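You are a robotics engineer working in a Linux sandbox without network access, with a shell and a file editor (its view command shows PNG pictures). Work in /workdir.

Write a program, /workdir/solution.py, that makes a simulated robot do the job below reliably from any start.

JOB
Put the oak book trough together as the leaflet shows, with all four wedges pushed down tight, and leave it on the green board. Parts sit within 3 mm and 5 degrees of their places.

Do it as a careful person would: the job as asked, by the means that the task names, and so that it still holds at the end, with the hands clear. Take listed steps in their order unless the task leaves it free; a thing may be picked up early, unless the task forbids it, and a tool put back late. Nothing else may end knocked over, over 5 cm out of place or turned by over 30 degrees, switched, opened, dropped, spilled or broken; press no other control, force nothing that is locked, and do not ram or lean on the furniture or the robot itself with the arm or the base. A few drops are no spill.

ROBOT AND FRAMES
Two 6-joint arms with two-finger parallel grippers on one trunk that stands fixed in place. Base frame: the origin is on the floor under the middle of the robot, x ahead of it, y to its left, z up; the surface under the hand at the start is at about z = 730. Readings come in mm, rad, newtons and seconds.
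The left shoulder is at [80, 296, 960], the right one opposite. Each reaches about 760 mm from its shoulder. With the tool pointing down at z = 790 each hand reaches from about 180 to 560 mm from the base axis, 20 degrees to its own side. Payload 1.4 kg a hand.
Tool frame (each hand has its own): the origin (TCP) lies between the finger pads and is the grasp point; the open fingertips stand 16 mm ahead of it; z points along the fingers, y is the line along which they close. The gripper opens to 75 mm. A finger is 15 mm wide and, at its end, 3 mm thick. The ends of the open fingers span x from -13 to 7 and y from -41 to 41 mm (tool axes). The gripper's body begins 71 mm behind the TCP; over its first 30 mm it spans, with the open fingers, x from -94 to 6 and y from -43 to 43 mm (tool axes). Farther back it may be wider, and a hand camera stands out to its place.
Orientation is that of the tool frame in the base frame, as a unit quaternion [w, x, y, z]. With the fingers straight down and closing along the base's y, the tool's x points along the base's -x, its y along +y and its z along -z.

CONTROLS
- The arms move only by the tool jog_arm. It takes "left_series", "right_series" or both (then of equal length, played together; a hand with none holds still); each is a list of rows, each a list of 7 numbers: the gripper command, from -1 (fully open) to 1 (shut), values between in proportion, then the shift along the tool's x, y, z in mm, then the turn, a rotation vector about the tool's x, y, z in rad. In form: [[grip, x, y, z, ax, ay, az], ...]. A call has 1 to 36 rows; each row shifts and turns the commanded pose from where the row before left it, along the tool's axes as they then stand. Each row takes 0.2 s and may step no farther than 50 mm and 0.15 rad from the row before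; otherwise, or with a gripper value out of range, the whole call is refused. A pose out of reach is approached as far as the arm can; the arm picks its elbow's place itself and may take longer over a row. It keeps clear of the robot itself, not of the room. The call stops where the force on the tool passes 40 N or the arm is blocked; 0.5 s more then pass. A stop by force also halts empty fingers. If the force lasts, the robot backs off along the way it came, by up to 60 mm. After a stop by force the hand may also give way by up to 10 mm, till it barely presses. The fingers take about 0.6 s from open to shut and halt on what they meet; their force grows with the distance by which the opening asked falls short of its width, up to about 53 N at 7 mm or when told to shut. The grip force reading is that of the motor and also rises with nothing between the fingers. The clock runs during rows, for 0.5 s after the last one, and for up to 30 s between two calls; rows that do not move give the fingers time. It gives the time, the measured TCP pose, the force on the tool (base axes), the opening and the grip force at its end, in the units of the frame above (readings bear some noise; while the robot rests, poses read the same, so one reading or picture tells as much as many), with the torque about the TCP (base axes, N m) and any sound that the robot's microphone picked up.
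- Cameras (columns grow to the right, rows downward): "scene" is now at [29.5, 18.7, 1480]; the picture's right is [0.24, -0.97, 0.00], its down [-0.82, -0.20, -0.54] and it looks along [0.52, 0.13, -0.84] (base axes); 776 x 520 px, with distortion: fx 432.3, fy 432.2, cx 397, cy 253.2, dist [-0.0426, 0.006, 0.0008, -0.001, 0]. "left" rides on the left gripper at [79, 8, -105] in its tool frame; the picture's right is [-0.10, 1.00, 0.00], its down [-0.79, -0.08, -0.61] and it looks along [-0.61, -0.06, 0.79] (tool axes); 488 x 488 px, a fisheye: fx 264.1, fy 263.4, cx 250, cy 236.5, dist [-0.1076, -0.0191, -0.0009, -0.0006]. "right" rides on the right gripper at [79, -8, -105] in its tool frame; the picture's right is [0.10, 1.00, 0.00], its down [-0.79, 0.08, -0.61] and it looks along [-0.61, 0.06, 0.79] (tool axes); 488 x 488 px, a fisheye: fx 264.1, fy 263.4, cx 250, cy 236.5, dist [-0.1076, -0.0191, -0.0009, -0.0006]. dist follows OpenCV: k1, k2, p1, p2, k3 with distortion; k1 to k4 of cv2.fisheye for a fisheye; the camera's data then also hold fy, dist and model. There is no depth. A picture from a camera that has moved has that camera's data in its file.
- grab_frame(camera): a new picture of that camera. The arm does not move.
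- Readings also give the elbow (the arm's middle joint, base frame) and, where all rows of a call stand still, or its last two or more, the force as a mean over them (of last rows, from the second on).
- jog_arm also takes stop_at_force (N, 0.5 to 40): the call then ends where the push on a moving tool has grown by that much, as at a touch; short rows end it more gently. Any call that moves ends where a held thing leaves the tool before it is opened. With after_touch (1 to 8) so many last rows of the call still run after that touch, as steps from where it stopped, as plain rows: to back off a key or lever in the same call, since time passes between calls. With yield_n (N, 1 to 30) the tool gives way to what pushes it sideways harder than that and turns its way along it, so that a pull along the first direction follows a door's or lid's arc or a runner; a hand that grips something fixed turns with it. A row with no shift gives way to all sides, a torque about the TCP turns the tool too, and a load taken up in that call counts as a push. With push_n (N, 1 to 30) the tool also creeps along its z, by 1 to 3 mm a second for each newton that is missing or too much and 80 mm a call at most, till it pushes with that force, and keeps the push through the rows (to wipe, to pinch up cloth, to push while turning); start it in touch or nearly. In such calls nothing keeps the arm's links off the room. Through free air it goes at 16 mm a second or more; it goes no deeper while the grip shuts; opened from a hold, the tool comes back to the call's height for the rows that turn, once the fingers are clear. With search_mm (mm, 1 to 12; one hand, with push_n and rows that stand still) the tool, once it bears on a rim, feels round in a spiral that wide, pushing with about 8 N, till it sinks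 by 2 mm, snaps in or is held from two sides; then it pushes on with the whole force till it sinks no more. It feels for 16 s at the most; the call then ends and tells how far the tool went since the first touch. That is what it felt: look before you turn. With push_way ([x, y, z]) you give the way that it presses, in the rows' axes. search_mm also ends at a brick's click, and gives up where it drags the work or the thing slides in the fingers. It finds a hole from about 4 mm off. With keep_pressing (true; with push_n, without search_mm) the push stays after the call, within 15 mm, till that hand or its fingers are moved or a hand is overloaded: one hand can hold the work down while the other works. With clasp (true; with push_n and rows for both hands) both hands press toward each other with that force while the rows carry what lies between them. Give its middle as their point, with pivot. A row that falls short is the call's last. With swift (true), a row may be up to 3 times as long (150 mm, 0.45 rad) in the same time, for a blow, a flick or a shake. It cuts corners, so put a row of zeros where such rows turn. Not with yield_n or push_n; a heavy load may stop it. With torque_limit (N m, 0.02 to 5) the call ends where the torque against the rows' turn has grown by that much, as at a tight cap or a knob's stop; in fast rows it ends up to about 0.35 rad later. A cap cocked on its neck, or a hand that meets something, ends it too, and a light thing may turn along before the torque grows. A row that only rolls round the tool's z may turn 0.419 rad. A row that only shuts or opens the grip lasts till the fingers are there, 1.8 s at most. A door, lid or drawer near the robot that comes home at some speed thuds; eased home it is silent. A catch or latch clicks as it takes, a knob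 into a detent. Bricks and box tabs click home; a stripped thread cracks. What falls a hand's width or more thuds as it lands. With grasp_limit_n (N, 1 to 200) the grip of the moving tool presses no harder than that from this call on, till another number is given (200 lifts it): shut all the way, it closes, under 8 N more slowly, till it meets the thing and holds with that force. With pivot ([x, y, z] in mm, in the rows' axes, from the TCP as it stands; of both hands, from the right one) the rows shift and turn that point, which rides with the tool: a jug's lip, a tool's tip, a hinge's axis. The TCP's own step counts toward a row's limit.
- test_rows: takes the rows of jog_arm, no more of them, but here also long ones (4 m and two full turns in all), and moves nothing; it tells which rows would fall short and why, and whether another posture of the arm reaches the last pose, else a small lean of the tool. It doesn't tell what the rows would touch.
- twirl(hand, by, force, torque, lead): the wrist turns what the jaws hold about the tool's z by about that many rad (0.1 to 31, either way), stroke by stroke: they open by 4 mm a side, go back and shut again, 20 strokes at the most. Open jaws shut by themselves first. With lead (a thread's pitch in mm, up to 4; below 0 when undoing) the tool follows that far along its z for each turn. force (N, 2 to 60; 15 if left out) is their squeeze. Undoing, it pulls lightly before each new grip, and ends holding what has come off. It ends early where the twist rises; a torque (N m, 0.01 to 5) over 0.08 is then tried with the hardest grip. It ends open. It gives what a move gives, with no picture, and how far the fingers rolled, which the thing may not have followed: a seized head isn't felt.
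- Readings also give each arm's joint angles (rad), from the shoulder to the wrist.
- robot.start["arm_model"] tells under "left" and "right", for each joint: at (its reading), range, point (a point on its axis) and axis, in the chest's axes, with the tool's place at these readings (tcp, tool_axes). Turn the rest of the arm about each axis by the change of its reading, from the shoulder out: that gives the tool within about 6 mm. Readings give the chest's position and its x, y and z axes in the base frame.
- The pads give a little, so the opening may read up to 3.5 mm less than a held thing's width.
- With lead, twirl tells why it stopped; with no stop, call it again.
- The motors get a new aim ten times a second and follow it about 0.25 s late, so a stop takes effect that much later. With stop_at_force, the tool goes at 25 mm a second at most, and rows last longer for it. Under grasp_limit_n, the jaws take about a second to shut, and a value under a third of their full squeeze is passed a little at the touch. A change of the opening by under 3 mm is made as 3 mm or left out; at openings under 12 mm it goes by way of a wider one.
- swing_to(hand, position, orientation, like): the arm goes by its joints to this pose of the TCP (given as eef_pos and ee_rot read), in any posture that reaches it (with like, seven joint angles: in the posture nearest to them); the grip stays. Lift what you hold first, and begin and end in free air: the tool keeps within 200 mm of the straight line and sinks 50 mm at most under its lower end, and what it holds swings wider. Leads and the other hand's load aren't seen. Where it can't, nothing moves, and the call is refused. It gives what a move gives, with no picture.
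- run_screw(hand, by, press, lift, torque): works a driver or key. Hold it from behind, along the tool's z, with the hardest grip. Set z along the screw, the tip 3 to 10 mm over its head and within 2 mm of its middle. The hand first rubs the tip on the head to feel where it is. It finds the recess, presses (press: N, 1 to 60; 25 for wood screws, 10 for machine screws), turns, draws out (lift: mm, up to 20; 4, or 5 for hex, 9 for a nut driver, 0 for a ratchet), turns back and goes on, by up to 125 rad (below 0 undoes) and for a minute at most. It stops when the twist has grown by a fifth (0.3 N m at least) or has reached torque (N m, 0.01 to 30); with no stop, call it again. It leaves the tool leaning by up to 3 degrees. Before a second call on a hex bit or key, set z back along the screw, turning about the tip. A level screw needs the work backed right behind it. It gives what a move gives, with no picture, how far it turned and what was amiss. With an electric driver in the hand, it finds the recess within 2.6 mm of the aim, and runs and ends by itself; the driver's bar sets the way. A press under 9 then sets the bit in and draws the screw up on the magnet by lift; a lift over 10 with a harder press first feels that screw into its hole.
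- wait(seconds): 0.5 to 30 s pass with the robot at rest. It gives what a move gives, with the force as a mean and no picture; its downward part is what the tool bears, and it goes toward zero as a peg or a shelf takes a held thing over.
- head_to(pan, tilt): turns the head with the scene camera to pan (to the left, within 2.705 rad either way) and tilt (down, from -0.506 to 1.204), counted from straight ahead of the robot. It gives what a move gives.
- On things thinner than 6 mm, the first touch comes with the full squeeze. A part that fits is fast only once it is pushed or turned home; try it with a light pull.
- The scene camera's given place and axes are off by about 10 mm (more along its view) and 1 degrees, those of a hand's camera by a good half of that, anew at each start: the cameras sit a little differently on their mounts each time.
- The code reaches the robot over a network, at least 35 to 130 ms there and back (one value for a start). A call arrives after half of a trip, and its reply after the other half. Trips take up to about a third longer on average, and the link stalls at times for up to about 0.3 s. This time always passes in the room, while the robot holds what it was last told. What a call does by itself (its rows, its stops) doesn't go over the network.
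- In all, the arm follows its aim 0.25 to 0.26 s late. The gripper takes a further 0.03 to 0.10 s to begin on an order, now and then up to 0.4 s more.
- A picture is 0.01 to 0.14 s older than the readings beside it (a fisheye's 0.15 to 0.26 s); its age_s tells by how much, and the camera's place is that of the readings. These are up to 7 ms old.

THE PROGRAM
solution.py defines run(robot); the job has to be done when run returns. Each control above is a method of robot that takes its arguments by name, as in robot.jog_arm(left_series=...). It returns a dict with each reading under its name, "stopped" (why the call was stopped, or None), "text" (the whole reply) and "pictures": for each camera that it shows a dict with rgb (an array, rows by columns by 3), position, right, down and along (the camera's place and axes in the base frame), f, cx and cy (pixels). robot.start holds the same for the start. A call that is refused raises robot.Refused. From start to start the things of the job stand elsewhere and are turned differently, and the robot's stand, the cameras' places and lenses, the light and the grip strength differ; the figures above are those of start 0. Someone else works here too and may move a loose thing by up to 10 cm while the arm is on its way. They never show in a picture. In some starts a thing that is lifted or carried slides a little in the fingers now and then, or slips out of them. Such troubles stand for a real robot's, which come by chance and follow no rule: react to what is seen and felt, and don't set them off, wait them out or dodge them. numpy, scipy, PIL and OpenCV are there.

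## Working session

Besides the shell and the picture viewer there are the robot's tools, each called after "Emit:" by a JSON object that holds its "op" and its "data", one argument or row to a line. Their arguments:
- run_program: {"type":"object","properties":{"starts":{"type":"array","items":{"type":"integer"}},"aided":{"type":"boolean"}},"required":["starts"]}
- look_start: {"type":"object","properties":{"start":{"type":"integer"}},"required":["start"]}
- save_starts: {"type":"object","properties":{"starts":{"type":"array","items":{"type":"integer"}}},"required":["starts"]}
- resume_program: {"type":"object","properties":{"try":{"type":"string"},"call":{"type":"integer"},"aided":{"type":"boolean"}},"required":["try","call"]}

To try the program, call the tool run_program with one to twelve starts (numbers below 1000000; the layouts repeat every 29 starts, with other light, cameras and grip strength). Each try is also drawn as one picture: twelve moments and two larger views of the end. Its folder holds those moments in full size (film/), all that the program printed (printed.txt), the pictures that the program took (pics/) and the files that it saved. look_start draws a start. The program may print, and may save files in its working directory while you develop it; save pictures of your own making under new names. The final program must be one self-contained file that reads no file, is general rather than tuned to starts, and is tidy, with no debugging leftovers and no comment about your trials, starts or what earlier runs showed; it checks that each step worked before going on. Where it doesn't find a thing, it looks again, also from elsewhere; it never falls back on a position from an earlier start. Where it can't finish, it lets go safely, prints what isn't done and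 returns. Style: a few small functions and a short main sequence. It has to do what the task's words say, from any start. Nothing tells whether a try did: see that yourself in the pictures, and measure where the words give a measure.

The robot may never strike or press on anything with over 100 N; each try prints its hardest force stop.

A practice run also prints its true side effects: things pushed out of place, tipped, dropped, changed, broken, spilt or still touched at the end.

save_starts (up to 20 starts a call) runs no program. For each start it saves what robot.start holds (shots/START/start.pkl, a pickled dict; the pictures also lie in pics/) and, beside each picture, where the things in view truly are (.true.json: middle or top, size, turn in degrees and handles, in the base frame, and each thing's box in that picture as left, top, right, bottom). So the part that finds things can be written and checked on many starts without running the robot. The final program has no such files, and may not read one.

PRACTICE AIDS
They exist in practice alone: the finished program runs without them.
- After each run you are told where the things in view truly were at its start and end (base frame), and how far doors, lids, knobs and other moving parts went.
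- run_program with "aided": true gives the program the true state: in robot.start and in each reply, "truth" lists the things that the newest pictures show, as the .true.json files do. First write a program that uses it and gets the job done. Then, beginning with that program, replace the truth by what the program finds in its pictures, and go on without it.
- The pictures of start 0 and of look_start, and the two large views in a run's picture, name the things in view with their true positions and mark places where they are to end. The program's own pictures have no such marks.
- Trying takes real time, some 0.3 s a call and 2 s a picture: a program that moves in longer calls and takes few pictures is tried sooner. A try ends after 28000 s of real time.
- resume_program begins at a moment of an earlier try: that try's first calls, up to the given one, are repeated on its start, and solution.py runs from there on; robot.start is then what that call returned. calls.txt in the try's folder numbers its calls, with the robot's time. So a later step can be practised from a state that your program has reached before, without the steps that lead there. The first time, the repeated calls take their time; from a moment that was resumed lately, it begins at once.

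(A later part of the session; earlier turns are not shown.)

Emit:
{"op": "run_program", "data": {
  "starts": [359,342,345,348,356,365,340,341,343,344,346,347],
  "aided": false
}}

```text
start 359: the program ran to its end; ended at 971 s after 749 calls; force stops 0; side effects: none; picture: runs/053_start359/film.png
truly, at the start (base frame, mm): green board top [530.0, 100.0, 740.0], turned -90.0 degrees; trough shelf middle [565.0, 100.0, 749.0], turned -90.0 degrees; trough rail middle [425.0, 100.0, 762.0], turned -90.0 degrees; trough end middle [560.0, 345.0, 808.0], turned -90.0 degrees; dark wedge middle [470.0, -235.0, 777.0], turned -90.0 degrees; dark wedge middle [510.0, -235.0, 777.0], turned -90.0 degrees; trough end middle [560.0, -145.0, 808.0], turned -90.0 degrees; dark wedge middle [550.0, -235.0, 777.0], turned -90.0 degrees; dark wedge middle [590.0, -235.0, 777.0], turned -90.0 degrees; book trough parts board middle [530.0, 100.0, 735.0], turned -90.0 degrees; turned knob middle [675.0, -562.0, 923.0], turned -90.0 degrees; split spindle middle [664.0, -485.0, 812.0], turned -90.0 degrees; spindle middle [675.0, -610.0, 826.0], turned -90.0 degrees; top rail middle [675.0, -680.0, 896.0], turned -90.0 degrees; spindle middle [675.0, -657.0, 826.0], turned -90.0 degrees; wedge block middle [530.0, -235.0, 755.0], turned -90.0 degrees
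truly, at the end (base frame, mm): green board top [530.0, 100.0, 740.0], turned -90.0 degrees; trough shelf middle [407.0, 46.0, 779.0], turned -92.0 degrees; trough rail middle [474.0, 44.0, 845.0], turned -92.0 degrees; trough end middle [432.0, 164.0, 808.0], turned -92.0 degrees; dark wedge middle [411.0, 180.0, 775.0], turned -92.0 degrees; dark wedge middle [478.0, 178.0, 841.0], turned -92.0 degrees; trough end middle [425.0, -74.0, 808.0], turned -92.0 degrees; dark wedge middle [404.0, -89.0, 776.0], turned -92.0 degrees; dark wedge middle [469.0, -91.0, 842.0], turned -92.0 degrees; wedge block middle [525.0, -235.0, 755.0], turned -90.0 degrees; turned knob middle [675.0, -562.0, 923.0], turned -90.0 degrees; split spindle middle [664.0, -485.0, 812.0], turned -90.0 degrees; spindle middle [675.0, -610.0, 826.0], turned -90.0 degrees
The trough is together and wedged.

start 342: the program ran to its end; ended at 104 s after 66 calls; force stops 0; side effects: none; picture: runs/053_start342/film.png
truly, at the start (base frame, mm): green board top [526.0, 162.0, 740.0], turned -90.0 degrees; trough shelf middle [561.0, 162.0, 749.0], turned -90.0 degrees; trough rail middle [421.0, 162.0, 762.0], turned -90.0 degrees; trough end middle [555.0, 407.0, 808.0], turned -90.0 degrees; dark wedge middle [468.0, -173.0, 777.0], turned -90.0 degrees; dark wedge middle [508.0, -173.0, 777.0], turned -90.0 degrees; trough end middle [558.0, -83.0, 808.0], turned -90.0 degrees; dark wedge middle [548.0, -173.0, 777.0], turned -90.0 degrees; dark wedge middle [588.0, -172.0, 777.0], turned -90.0 degrees; book trough parts board middle [526.0, 162.0, 735.0], turned -90.0 degrees; turned knob middle [675.0, -512.0, 923.0], turned -90.0 degrees; split spindle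 middle [664.0, -435.0, 812.0], turned -90.0 degrees; spindle middle [675.0, -560.0, 826.0], turned -90.0 degrees; top rail middle [675.0, -630.0, 896.0], turned -90.0 degrees; spindle middle [675.0, -607.0, 826.0], turned -90.0 degrees; spindle middle [675.0, -654.0, 826.0], turned -90.0 degrees
truly, at the end (base frame, mm): green board top [526.0, 162.0, 740.0], turned -90.0 degrees; trough shelf middle [607.0, 113.0, 749.0], turned -90.0 degrees; trough rail middle [421.0, 162.0, 762.0], turned -90.0 degrees; trough end middle [555.0, 407.0, 808.0], turned -90.0 degrees; dark wedge middle [468.0, -173.0, 777.0], turned -90.0 degrees; dark wedge middle [508.0, -173.0, 777.0], turned -90.0 degrees; trough end middle [467.0, -118.0, 808.0], turned -90.0 degrees; dark wedge middle [548.0, -173.0, 777.0], turned -90.0 degrees; dark wedge middle [588.0, -172.0, 777.0], turned -90.0 degrees; turned knob middle [675.0, -512.0, 923.0], turned -90.0 degrees; split spindle middle [664.0, -435.0, 812.0], turned -90.0 degrees; wedge block middle [528.0, -173.0, 755.0], turned -90.0 degrees; spindle middle [675.0, -560.0, 826.0], turned -90.0 degrees; top rail middle [675.0, -630.0, 896.0], turned -90.0 degrees; book trough parts board middle [526.0, 162.0, 735.0], turned -90.0 degrees
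While putting the shelf on: the left hand cannot reach its place
While putting the shelf on: the right hand cannot get at the shelf
While putting the shelf on: the left hand cannot reach its place
While putting the shelf on: the left hand cannot reach its place
While putting the shelf on: the left hand cannot reach its place
While putting the shelf on: the left hand cannot reach its place
While putting the shelf on: the left hand cannot reach its place
While putting the shelf on: the left hand cannot reach its place
While putting the shelf on: the left hand cannot reach its place
While putting the shelf on: the left hand cannot reach its place
Stopped: putting the shelf on fails again and again
Not done: putting the shelf on; wedging the shelf on the left; putting the rail on; wedging the rail on the left; putting the end on; wedging the shelf on the right; wedging the rail on the right

start 345: the program ran to its end; ended at 943 s after 814 calls; force stops 0; side effects: none; picture: runs/053_start345/film.png
truly, at the start (base frame, mm): green board top [526.0, 117.0, 740.0], turned -89.0 degrees; trough shelf middle [561.0, 118.0, 749.0], turned -89.0 degrees; trough rail middle [421.0, 115.0, 762.0], turned -89.0 degrees; trough end middle [552.0, 363.0, 808.0], turned -89.0 degrees; dark wedge middle [472.0, -219.0, 777.0], turned -89.0 degrees; dark wedge middle [512.0, -218.0, 777.0], turned -89.0 degrees; trough end middle [560.0, -127.0, 808.0], turned -89.0 degrees; dark wedge middle [552.0, -218.0, 777.0], turned -89.0 degrees; dark wedge middle [592.0, -217.0, 777.0], turned -89.0 degrees; turned knob middle [675.0, -562.0, 923.0], turned -90.0 degrees; book trough parts board middle [526.0, 117.0, 735.0], turned -89.0 degrees; split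 spindle middle [664.0, -485.0, 812.0], turned -90.0 degrees; spindle middle [675.0, -610.0, 826.0], turned -90.0 degrees; top rail middle [675.0, -680.0, 896.0], turned -90.0 degrees; spindle middle [675.0, -657.0, 826.0], turned -90.0 degrees; split spindle middle [716.0, -485.0, 812.0], turned 10.0 degrees
truly, at the end (base frame, mm): green board top [526.0, 117.0, 740.0], turned -89.0 degrees; trough shelf middle [437.0, 80.0, 779.0], turned -92.0 degrees; trough rail middle [503.0, 78.0, 845.0], turned -92.0 degrees; trough end middle [461.0, 199.0, 808.0], turned -92.0 degrees; dark wedge middle [441.0, 215.0, 776.0], turned -92.0 degrees; dark wedge middle [507.0, 213.0, 842.0], turned -92.0 degrees; trough end middle [455.0, -39.0, 808.0], turned -92.0 degrees; dark wedge middle [433.0, -54.0, 776.0], turned -92.0 degrees; dark wedge middle [499.0, -56.0, 841.0], turned -92.0 degrees; wedge block middle [525.0, -219.0, 755.0], turned -89.0 degrees; turned knob middle [675.0, -562.0, 923.0], turned -90.0 degrees; split spindle middle [664.0, -485.0, 812.0], turned -90.0 degrees
The trough is together and wedged.

start 348: the program ran to its end; ended at 960 s after 790 calls; force stops 0; side effects: none; picture: runs/053_start348/film.png
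truly, at the start (base frame, mm): green board top [432.0, 170.0, 740.0], turned -88.0 degrees; trough shelf middle [467.0, 171.0, 749.0], turned -88.0 degrees; trough rail middle [327.0, 166.0, 762.0], turned -88.0 degrees; trough end middle [453.0, 416.0, 808.0], turned -88.0 degrees; dark wedge middle [384.0, -167.0, 777.0], turned -88.0 degrees; dark wedge middle [424.0, -166.0, 777.0], turned -88.0 degrees; trough end middle [471.0, -74.0, 808.0], turned -88.0 degrees; dark wedge middle [464.0, -164.0, 777.0], turned -88.0 degrees; dark wedge middle [504.0, -163.0, 777.0], turned -88.0 degrees; turned knob middle [575.0, -512.0, 923.0], turned -90.0 degrees; book trough parts board middle [432.0, 170.0, 735.0], turned -88.0 degrees; split spindle middle [564.0, -435.0, 812.0], turned -90.0 degrees; spindle middle [575.0, -559.0, 826.0], turned -90.0 degrees; top rail middle [575.0, -630.0, 896.0], turned -90.0 degrees; spindle middle [575.0, -606.0, 826.0], turned -90.0 degrees; split spindle middle [616.0, -435.0, 812.0], turned 10.0 degrees
truly, at the end (base frame, mm): green board top [432.0, 170.0, 740.0], turned -88.0 degrees; trough shelf middle [365.0, 90.0, 779.0], turned -79.0 degrees; trough rail middle [430.0, 102.0, 845.0], turned -79.0 degrees; trough end middle [363.0, 211.0, 808.0], turned -79.0 degrees; dark wedge middle [340.0, 222.0, 776.0], turned -79.0 degrees; dark wedge middle [404.0, 234.0, 842.0], turned -79.0 degrees; trough end middle [409.0, -23.0, 808.0], turned -79.0 degrees; dark wedge middle [391.0, -42.0, 776.0], turned -79.0 degrees; dark wedge middle [456.0, -30.0, 842.0], turned -79.0 degrees; turned knob middle [575.0, -512.0, 923.0], turned -90.0 degrees; split spindle middle [564.0, -435.0, 812.0], turned -90.0 degrees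; spindle middle [575.0, -559.0, 826.0], turned -90.0 degrees; top rail middle [575.0, -630.0, 896.0], turned -90.0 degrees; spindle middle [575.0, -606.0, 826.0], turned -90.0 degrees; split spindle middle [616.0, -435.0, 812.0], turned 10.0 degrees; wedge block middle [432.0, -170.0, 755.0], turned -88.0 degrees
While putting the rail on: the arm was stopped: stopped in row 6 (right hand): the held thing left the tool; the commanded pose is now the measured one
While putting the rail on: the arm was stopped: stopped in row 5 (right hand): the held thing left the tool; the commanded pose is now the measured one
The trough is together and wedged.

start 356: the program ran to its end; ended at 840 s after 704 calls; force stops 0; side effects: none; picture: runs/053_start356/film.png
truly, at the start (base frame, mm): green board top [532.0, 78.0, 740.0], turned -90.0 degrees; trough shelf middle [567.0, 78.0, 749.0], turned -90.0 degrees; trough rail middle [427.0, 79.0, 762.0], turned -90.0 degrees; trough end middle [563.0, 323.0, 808.0], turned -90.0 degrees; dark wedge middle [470.0, -257.0, 777.0], turned -90.0 degrees; dark wedge middle [510.0, -257.0, 777.0], turned -90.0 degrees; trough end middle [561.0, -167.0, 808.0], turned -90.0 degrees; dark wedge middle [550.0, -257.0, 777.0], turned -90.0 degrees; dark wedge middle [590.0, -257.0, 777.0], turned -90.0 degrees; book trough parts board middle [532.0, 78.0, 735.0], turned -90.0 degrees; turned knob middle [675.0, -562.0, 923.0], turned -90.0 degrees; split spindle middle [664.0, -485.0, 812.0], turned -90.0 degrees; spindle middle [675.0, -610.0, 826.0], turned -90.0 degrees; top rail middle [675.0, -680.0, 896.0], turned -90.0 degrees; spindle middle [675.0, -657.0, 826.0], turned -90.0 degrees; wedge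 block middle [530.0, -257.0, 755.0], turned -90.0 degrees
truly, at the end (base frame, mm): green board top [532.0, 78.0, 740.0], turned -90.0 degrees; trough shelf middle [414.0, 59.0, 779.0], turned -91.0 degrees; trough rail middle [479.0, 59.0, 845.0], turned -91.0 degrees; trough end middle [436.0, 178.0, 808.0], turned -91.0 degrees; dark wedge middle [415.0, 194.0, 776.0], turned -91.0 degrees; dark wedge middle [480.0, 193.0, 842.0], turned -91.0 degrees; trough end middle [433.0, -60.0, 808.0], turned -91.0 degrees; dark wedge middle [412.0, -75.0, 776.0], turned -91.0 degrees; dark wedge middle [478.0, -76.0, 842.0], turned -91.0 degrees; wedge block middle [528.0, -259.0, 755.0], turned -90.0 degrees; turned knob middle [675.0, -562.0, 923.0], turned -90.0 degrees; split spindle middle [664.0, -485.0, 812.0], turned -90.0 degrees
The trough is together and wedged.

start 365: the program ran to its end; ended at 1324 s after 1092 calls; force stops 0; side effects: none; picture: runs/053_start365/film.png
truly, at the start (base frame, mm): green board top [527.0, 102.0, 740.0], turned -89.0 degrees; trough shelf middle [562.0, 102.0, 749.0], turned -89.0 degrees; trough rail middle [422.0, 100.0, 762.0], turned -89.0 degrees; trough end middle [554.0, 347.0, 808.0], turned -89.0 degrees; dark wedge middle [472.0, -234.0, 777.0], turned -89.0 degrees; dark wedge middle [512.0, -234.0, 777.0], turned -89.0 degrees; trough end middle [560.0, -143.0, 808.0], turned -89.0 degrees; dark wedge middle [552.0, -233.0, 777.0], turned -89.0 degrees; dark wedge middle [592.0, -233.0, 777.0], turned -89.0 degrees; turned knob middle [675.0, -612.0, 923.0], turned -90.0 degrees; split spindle middle [664.0, -535.0, 812.0], turned -90.0 degrees; book trough parts board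 middle [527.0, 102.0, 735.0], turned -89.0 degrees; spindle middle [675.0, -659.0, 826.0], turned -90.0 degrees; wedge block middle [532.0, -233.0, 755.0], turned -89.0 degrees; top rail middle [675.0, -730.0, 896.0], turned -90.0 degrees; split spindle middle [716.0, -535.0, 812.0], turned 10.0 degrees
truly, at the end (base frame, mm): green board top [527.0, 101.0, 740.0], turned -89.0 degrees; trough shelf middle [407.0, 42.0, 779.0], turned -90.0 degrees; trough rail middle [473.0, 41.0, 845.0], turned -90.0 degrees; trough end middle [429.0, 161.0, 808.0], turned -90.0 degrees; dark wedge middle [408.0, 176.0, 776.0], turned -90.0 degrees; dark wedge middle [474.0, 176.0, 842.0], turned -90.0 degrees; trough end middle [428.0, -77.0, 808.0], turned -90.0 degrees; dark wedge middle [406.0, -93.0, 776.0], turned -90.0 degrees; dark wedge middle [472.0, -93.0, 842.0], turned -90.0 degrees; wedge block middle [526.0, -234.0, 755.0], turned -89.0 degrees; turned knob middle [675.0, -612.0, 923.0], turned -90.0 degrees; split spindle middle [664.0, -535.0, 812.0], turned -90.0 degrees
While wedging the rail on the left: the arm was stopped: out of reach
While wedging the rail on the left: the wedge does not enter
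While putting the rail on: the right hand cannot get at the rail
The trough is together and wedged.

start 340: the program ran to its end; ended at 829 s after 687 calls; force stops 0; side effects: none; picture: runs/053_start340/film.png
truly, at the start (base frame, mm): green board top [481.0, 29.0, 740.0], turned -90.0 degrees; trough shelf middle [516.0, 29.0, 749.0], turned -90.0 degrees; trough rail middle [376.0, 30.0, 762.0], turned -90.0 degrees; trough end middle [512.0, 274.0, 808.0], turned -90.0 degrees; dark wedge middle [418.0, -305.0, 777.0], turned -90.0 degrees; dark wedge middle [458.0, -306.0, 777.0], turned -90.0 degrees; trough end middle [509.0, -216.0, 808.0], turned -90.0 degrees; dark wedge middle [498.0, -306.0, 777.0], turned -90.0 degrees; dark wedge middle [538.0, -306.0, 777.0], turned -90.0 degrees; split spindle middle [614.0, -585.0, 812.0], turned -90.0 degrees; wedge block middle [478.0, -306.0, 755.0], turned -90.0 degrees; spindle middle [625.0, -710.0, 826.0], turned -90.0 degrees; split spindle middle [666.0, -585.0, 812.0], turned 10.0 degrees; top rail middle [625.0, -780.0, 896.0], turned -90.0 degrees; spindle block middle [640.0, -585.0, 741.0], turned -90.0 degrees
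truly, at the end (base frame, mm): green board top [481.0, 29.0, 740.0], turned -90.0 degrees; trough shelf middle [383.0, 87.0, 779.0], turned -82.0 degrees; trough rail middle [448.0, 97.0, 845.0], turned -82.0 degrees; trough end middle [386.0, 208.0, 808.0], turned -82.0 degrees; dark wedge middle [363.0, 220.0, 776.0], turned -82.0 degrees; dark wedge middle [428.0, 230.0, 842.0], turned -82.0 degrees; trough end middle [421.0, -28.0, 808.0], turned -82.0 degrees; dark wedge middle [402.0, -46.0, 776.0], turned -82.0 degrees; dark wedge middle [467.0, -36.0, 842.0], turned -82.0 degrees; wedge block middle [473.0, -306.0, 755.0], turned -91.0 degrees; split spindle middle [614.0, -585.0, 812.0], turned -90.0 degrees; turned knob middle [625.0, -662.0, 923.0], turned -90.0 degrees; split spindle middle [666.0, -585.0, 812.0], turned 10.0 degrees
The trough is together and wedged.

start 341: the program ran to its end; ended at 800 s after 667 calls; force stops 0; side effects: none; picture: runs/053_start341/film.png
truly, at the start (base frame, mm): green board top [492.0, -42.0, 740.0], turned -91.0 degrees; trough shelf middle [527.0, -42.0, 749.0], turned -91.0 degrees; trough rail middle [387.0, -40.0, 762.0], turned -91.0 degrees; trough end middle [525.0, 203.0, 808.0], turned -91.0 degrees; dark wedge middle [427.0, -376.0, 777.0], turned -91.0 degrees; dark wedge middle [467.0, -376.0, 777.0], turned -91.0 degrees; trough end middle [518.0, -287.0, 808.0], turned -91.0 degrees; dark wedge middle [507.0, -377.0, 777.0], turned -91.0 degrees; dark wedge middle [547.0, -377.0, 777.0], turned -91.0 degrees; wedge block middle [487.0, -377.0, 755.0], turned -91.0 degrees; book trough parts board middle [492.0, -42.0, 735.0], turned -91.0 degrees; split spindle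 middle [614.0, -635.0, 812.0], turned -90.0 degrees
truly, at the end (base frame, mm): green board top [492.0, -42.0, 740.0], turned -91.0 degrees; trough shelf middle [391.0, 15.0, 779.0], turned -93.0 degrees; trough rail middle [456.0, 12.0, 845.0], turned -93.0 degrees; trough end middle [417.0, 133.0, 808.0], turned -93.0 degrees; dark wedge middle [397.0, 149.0, 776.0], turned -93.0 degrees; dark wedge middle [462.0, 146.0, 842.0], turned -93.0 degrees; trough end middle [406.0, -105.0, 808.0], turned -93.0 degrees; dark wedge middle [385.0, -120.0, 776.0], turned -93.0 degrees; dark wedge middle [450.0, -122.0, 841.0], turned -93.0 degrees; wedge block middle [482.0, -375.0, 755.0], turned -91.0 degrees; split spindle middle [614.0, -635.0, 812.0], turned -90.0 degrees
The trough is together and wedged.

start 343: the program ran to its end; ended at 800 s after 664 calls; force stops 0; side effects: none; picture: runs/053_start343/film.png
truly, at the start (base frame, mm): green board top [431.0, 126.0, 740.0], turned -88.0 degrees; trough shelf middle [466.0, 127.0, 749.0], turned -88.0 degrees; trough rail middle [326.0, 122.0, 762.0], turned -88.0 degrees; trough end middle [451.0, 372.0, 808.0], turned -88.0 degrees; dark wedge middle [384.0, -211.0, 777.0], turned -88.0 degrees; dark wedge middle [424.0, -210.0, 777.0], turned -88.0 degrees; trough end middle [470.0, -118.0, 808.0], turned -88.0 degrees; dark wedge middle [464.0, -208.0, 777.0], turned -88.0 degrees; dark wedge middle [503.0, -207.0, 777.0], turned -88.0 degrees; book trough parts board middle [431.0, 126.0, 735.0], turned -88.0 degrees; wedge block middle [444.0, -209.0, 755.0], turned -88.0 degrees
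truly, at the end (base frame, mm): green board top [431.0, 126.0, 740.0], turned -88.0 degrees; trough shelf middle [346.0, 69.0, 779.0], turned -89.0 degrees; trough rail middle [412.0, 70.0, 845.0], turned -89.0 degrees; trough end middle [366.0, 188.0, 808.0], turned -89.0 degrees; dark wedge middle [345.0, 203.0, 776.0], turned -89.0 degrees; dark wedge middle [411.0, 204.0, 842.0], turned -89.0 degrees; trough end middle [369.0, -50.0, 808.0], turned -89.0 degrees; dark wedge middle [347.0, -66.0, 776.0], turned -89.0 degrees; dark wedge middle [413.0, -65.0, 841.0], turned -89.0 degrees; turned knob middle [575.0, -562.0, 923.0], turned -90.0 degrees; split spindle middle [564.0, -485.0, 812.0], turned -90.0 degrees; wedge block middle [426.0, -213.0, 755.0], turned -88.0 degrees; spindle middle [575.0, -609.0, 826.0], turned -90.0 degrees; split spindle middle [616.0, -485.0, 812.0], turned 10.0 degrees; top rail middle [575.0, -680.0, 896.0], turned -90.0 degrees; spindle middle [575.0, -656.0, 826.0], turned -90.0 degrees
The trough is together and wedged.

start 344: the program ran to its end; ended at 896 s after 729 calls; force stops 0; side effects: none; picture: runs/053_start344/film.png
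truly, at the start (base frame, mm): green board top [481.0, -55.0, 740.0], turned -90.0 degrees; trough shelf middle [516.0, -55.0, 749.0], turned -90.0 degrees; trough rail middle [376.0, -56.0, 762.0], turned -90.0 degrees; trough end middle [511.0, 190.0, 808.0], turned -90.0 degrees; dark wedge middle [422.0, -391.0, 777.0], turned -90.0 degrees; dark wedge middle [462.0, -390.0, 777.0], turned -90.0 degrees; trough end middle [512.0, -300.0, 808.0], turned -90.0 degrees; dark wedge middle [502.0, -390.0, 777.0], turned -90.0 degrees; dark wedge middle [542.0, -390.0, 777.0], turned -90.0 degrees; book trough parts board middle [481.0, -55.0, 735.0], turned -90.0 degrees; wedge block middle [482.0, -390.0, 755.0], turned -90.0 degrees; turned knob middle [625.0, -662.0, 923.0], turned -90.0 degrees
truly, at the end (base frame, mm): green board top [481.0, -55.0, 740.0], turned -90.0 degrees; trough shelf middle [418.0, 31.0, 779.0], turned -94.0 degrees; trough rail middle [484.0, 26.0, 845.0], turned -94.0 degrees; trough end middle [448.0, 148.0, 808.0], turned -94.0 degrees; dark wedge middle [428.0, 165.0, 776.0], turned -94.0 degrees; dark wedge middle [494.0, 160.0, 842.0], turned -94.0 degrees; trough end middle [431.0, -90.0, 808.0], turned -94.0 degrees; dark wedge middle [408.0, -103.0, 776.0], turned -94.0 degrees; dark wedge middle [474.0, -108.0, 841.0], turned -94.0 degrees; wedge block middle [479.0, -390.0, 755.0], turned -90.0 degrees; split spindle middle [614.0, -585.0, 812.0], turned -90.0 degrees; turned knob middle [625.0, -662.0, 923.0], turned -90.0 degrees; split spindle middle [666.0, -585.0, 812.0], turned 10.0 degrees
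The trough is together and wedged.

start 346: the program ran to its end; ended at 855 s after 645 calls; force stops 0; side effects: none; picture: runs/053_start346/film.png
truly, at the start (base frame, mm): green board top [392.0, 64.0, 740.0], turned -90.0 degrees; trough shelf middle [427.0, 64.0, 749.0], turned -90.0 degrees; trough rail middle [287.0, 64.0, 762.0], turned -90.0 degrees; trough end middle [422.0, 309.0, 808.0], turned -90.0 degrees; dark wedge middle [333.0, -271.0, 777.0], turned -90.0 degrees; dark wedge middle [373.0, -271.0, 777.0], turned -90.0 degrees; trough end middle [422.0, -181.0, 808.0], turned -90.0 degrees; dark wedge middle [413.0, -271.0, 777.0], turned -90.0 degrees; dark wedge middle [453.0, -271.0, 777.0], turned -90.0 degrees; wedge block middle [393.0, -271.0, 755.0], turned -90.0 degrees; book trough parts board middle [392.0, 64.0, 735.0], turned -90.0 degrees; split spindle middle [514.0, -535.0, 812.0], turned -90.0 degrees; book trough leaflet middle [720.0, 77.0, 863.0], turned -83.0 degrees; split spindle middle [566.0, -535.0, 812.0], turned 10.0 degrees; spindle block middle [540.0, -535.0, 741.0], turned -90.0 degrees
truly, at the end (base frame, mm): trough shelf middle [382.0, 102.0, 779.0], turned -80.0 degrees; trough rail middle [447.0, 113.0, 845.0], turned -80.0 degrees; trough end middle [383.0, 223.0, 808.0], turned -80.0 degrees; dark wedge middle [359.0, 234.0, 776.0], turned -80.0 degrees; dark wedge middle [424.0, 245.0, 841.0], turned -80.0 degrees; trough end middle [422.0, -12.0, 808.0], turned -80.0 degrees; dark wedge middle [404.0, -31.0, 776.0], turned -80.0 degrees; dark wedge middle [469.0, -20.0, 842.0], turned -80.0 degrees; turned knob middle [525.0, -612.0, 923.0], turned -90.0 degrees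; split spindle middle [514.0, -535.0, 812.0], turned -90.0 degrees; wedge block middle [396.0, -277.0, 755.0], turned -98.0 degrees; split spindle middle [566.0, -535.0, 812.0], turned 10.0 degrees; spindle middle [525.0, -660.0, 826.0], turned -90.0 degrees; spindle block middle [540.0, -535.0, 741.0], turned -90.0 degrees; top rail middle [525.0, -730.0, 896.0], turned -90.0 degrees; spindle middle [525.0, -707.0, 826.0], turned -90.0 degrees
The trough is together and wedged.

start 347: the program ran to its end; ended at 860 s after 691 calls; force stops 0; side effects: none; picture: runs/053_start347/film.png
truly, at the start (base frame, mm): green board top [435.0, 4.0, 740.0], turned -89.0 degrees; trough shelf middle [470.0, 4.0, 749.0], turned -89.0 degrees; trough rail middle [330.0, 3.0, 762.0], turned -89.0 degrees; trough end middle [463.0, 249.0, 808.0], turned -89.0 degrees; dark wedge middle [379.0, -332.0, 777.0], turned -89.0 degrees; dark wedge middle [419.0, -331.0, 777.0], turned -89.0 degrees; trough end middle [468.0, -241.0, 808.0], turned -89.0 degrees; dark wedge middle [459.0, -331.0, 777.0], turned -89.0 degrees; dark wedge middle [499.0, -330.0, 777.0], turned -89.0 degrees; book trough parts board middle [435.0, 4.0, 735.0], turned -89.0 degrees; wedge block middle [439.0, -331.0, 755.0], turned -89.0 degrees; turned knob middle [575.0, -662.0, 923.0], turned -90.0 degrees; split spindle middle [564.0, -585.0, 812.0], turned -90.0 degrees; book trough leaflet middle [740.0, 32.0, 863.0], turned -95.0 degrees; split spindle middle [616.0, -585.0, 812.0], turned 10.0 degrees; spindle middle [575.0, -709.0, 826.0], turned -90.0 degrees
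truly, at the end (base frame, mm): green board top [435.0, 4.0, 740.0], turned -89.0 degrees; trough shelf middle [348.0, 44.0, 779.0], turned -91.0 degrees; trough rail middle [414.0, 44.0, 845.0], turned -91.0 degrees; trough end middle [370.0, 163.0, 808.0], turned -91.0 degrees; dark wedge middle [349.0, 179.0, 776.0], turned -91.0 degrees; dark wedge middle [415.0, 178.0, 841.0], turned -91.0 degrees; trough end middle [368.0, -75.0, 808.0], turned -91.0 degrees; dark wedge middle [346.0, -90.0, 776.0], turned -91.0 degrees; dark wedge middle [412.0, -91.0, 841.0], turned -91.0 degrees; wedge block middle [438.0, -330.0, 755.0], turned -89.0 degrees; split spindle middle [564.0, -585.0, 812.0], turned -90.0 degrees; turned knob middle [575.0, -662.0, 923.0], turned -90.0 degrees; split spindle middle [616.0, -585.0, 812.0], turned 10.0 degrees; spindle block middle [590.0, -585.0, 741.0], turned -90.0 degrees; spindle middle [575.0, -709.0, 826.0], turned -90.0 degrees
The trough is together and wedged.
```

```bash
cd /workdir && cmp solution.py backup/clean_053.py && cmp solution.py runs/053_start347/solution.py && echo "final file = tried file"; python3 - <<'E'
import cv2,numpy as np
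a=cv2.imread('/workdir/runs/053_start342/film.png'); b=cv2.imread('/workdir/runs/053_start347/film.png')
cv2.imwrite('/tmp/m.png',np.vstack([a[:600],np.hstack([a[600:1000,:640],b[600:1000,:640]])]))
E
```

```text
final file = tried file
```

View /tmp/m.png

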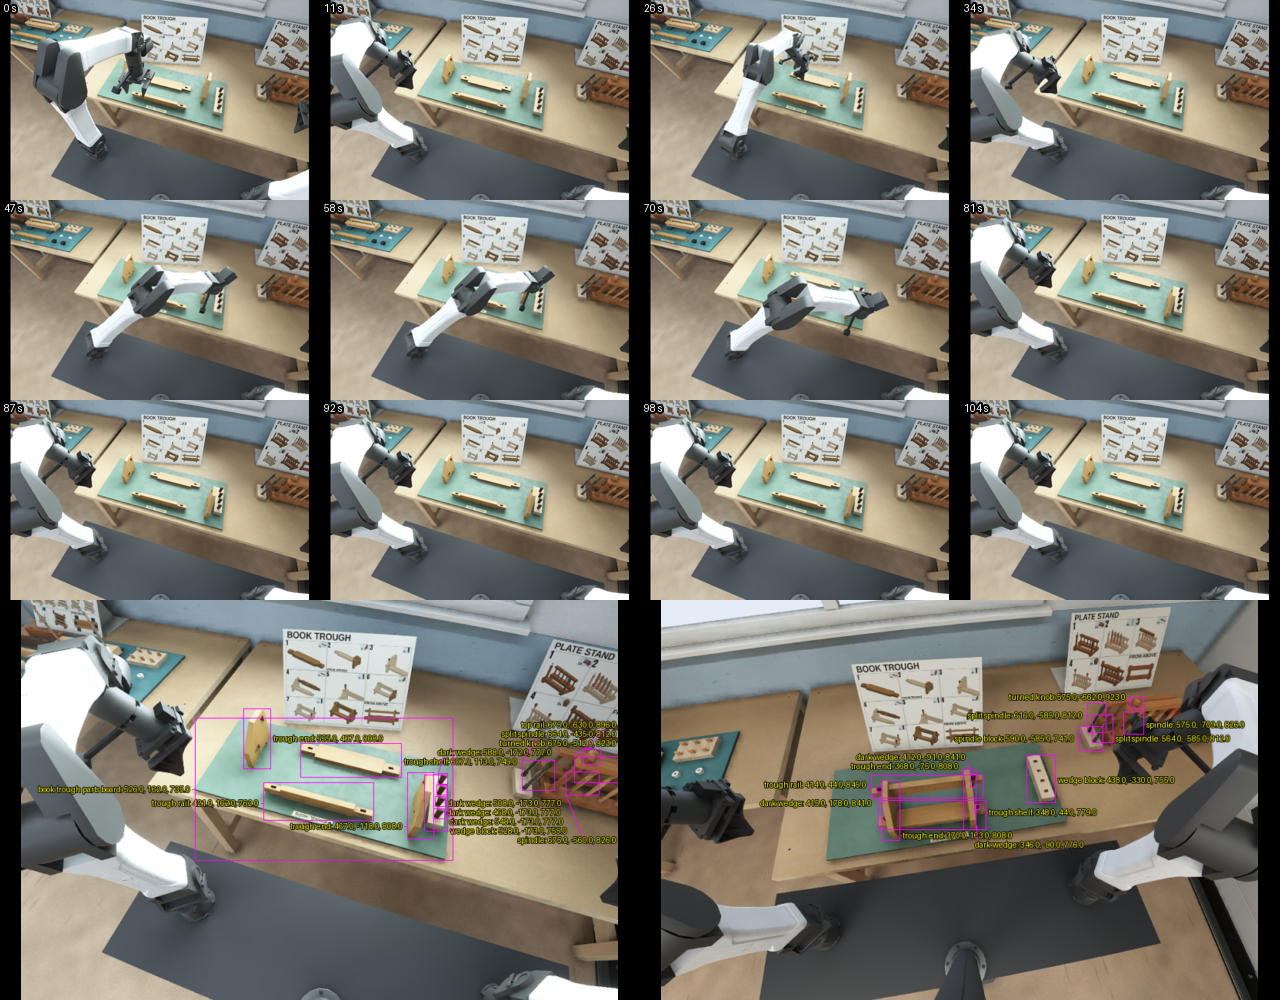

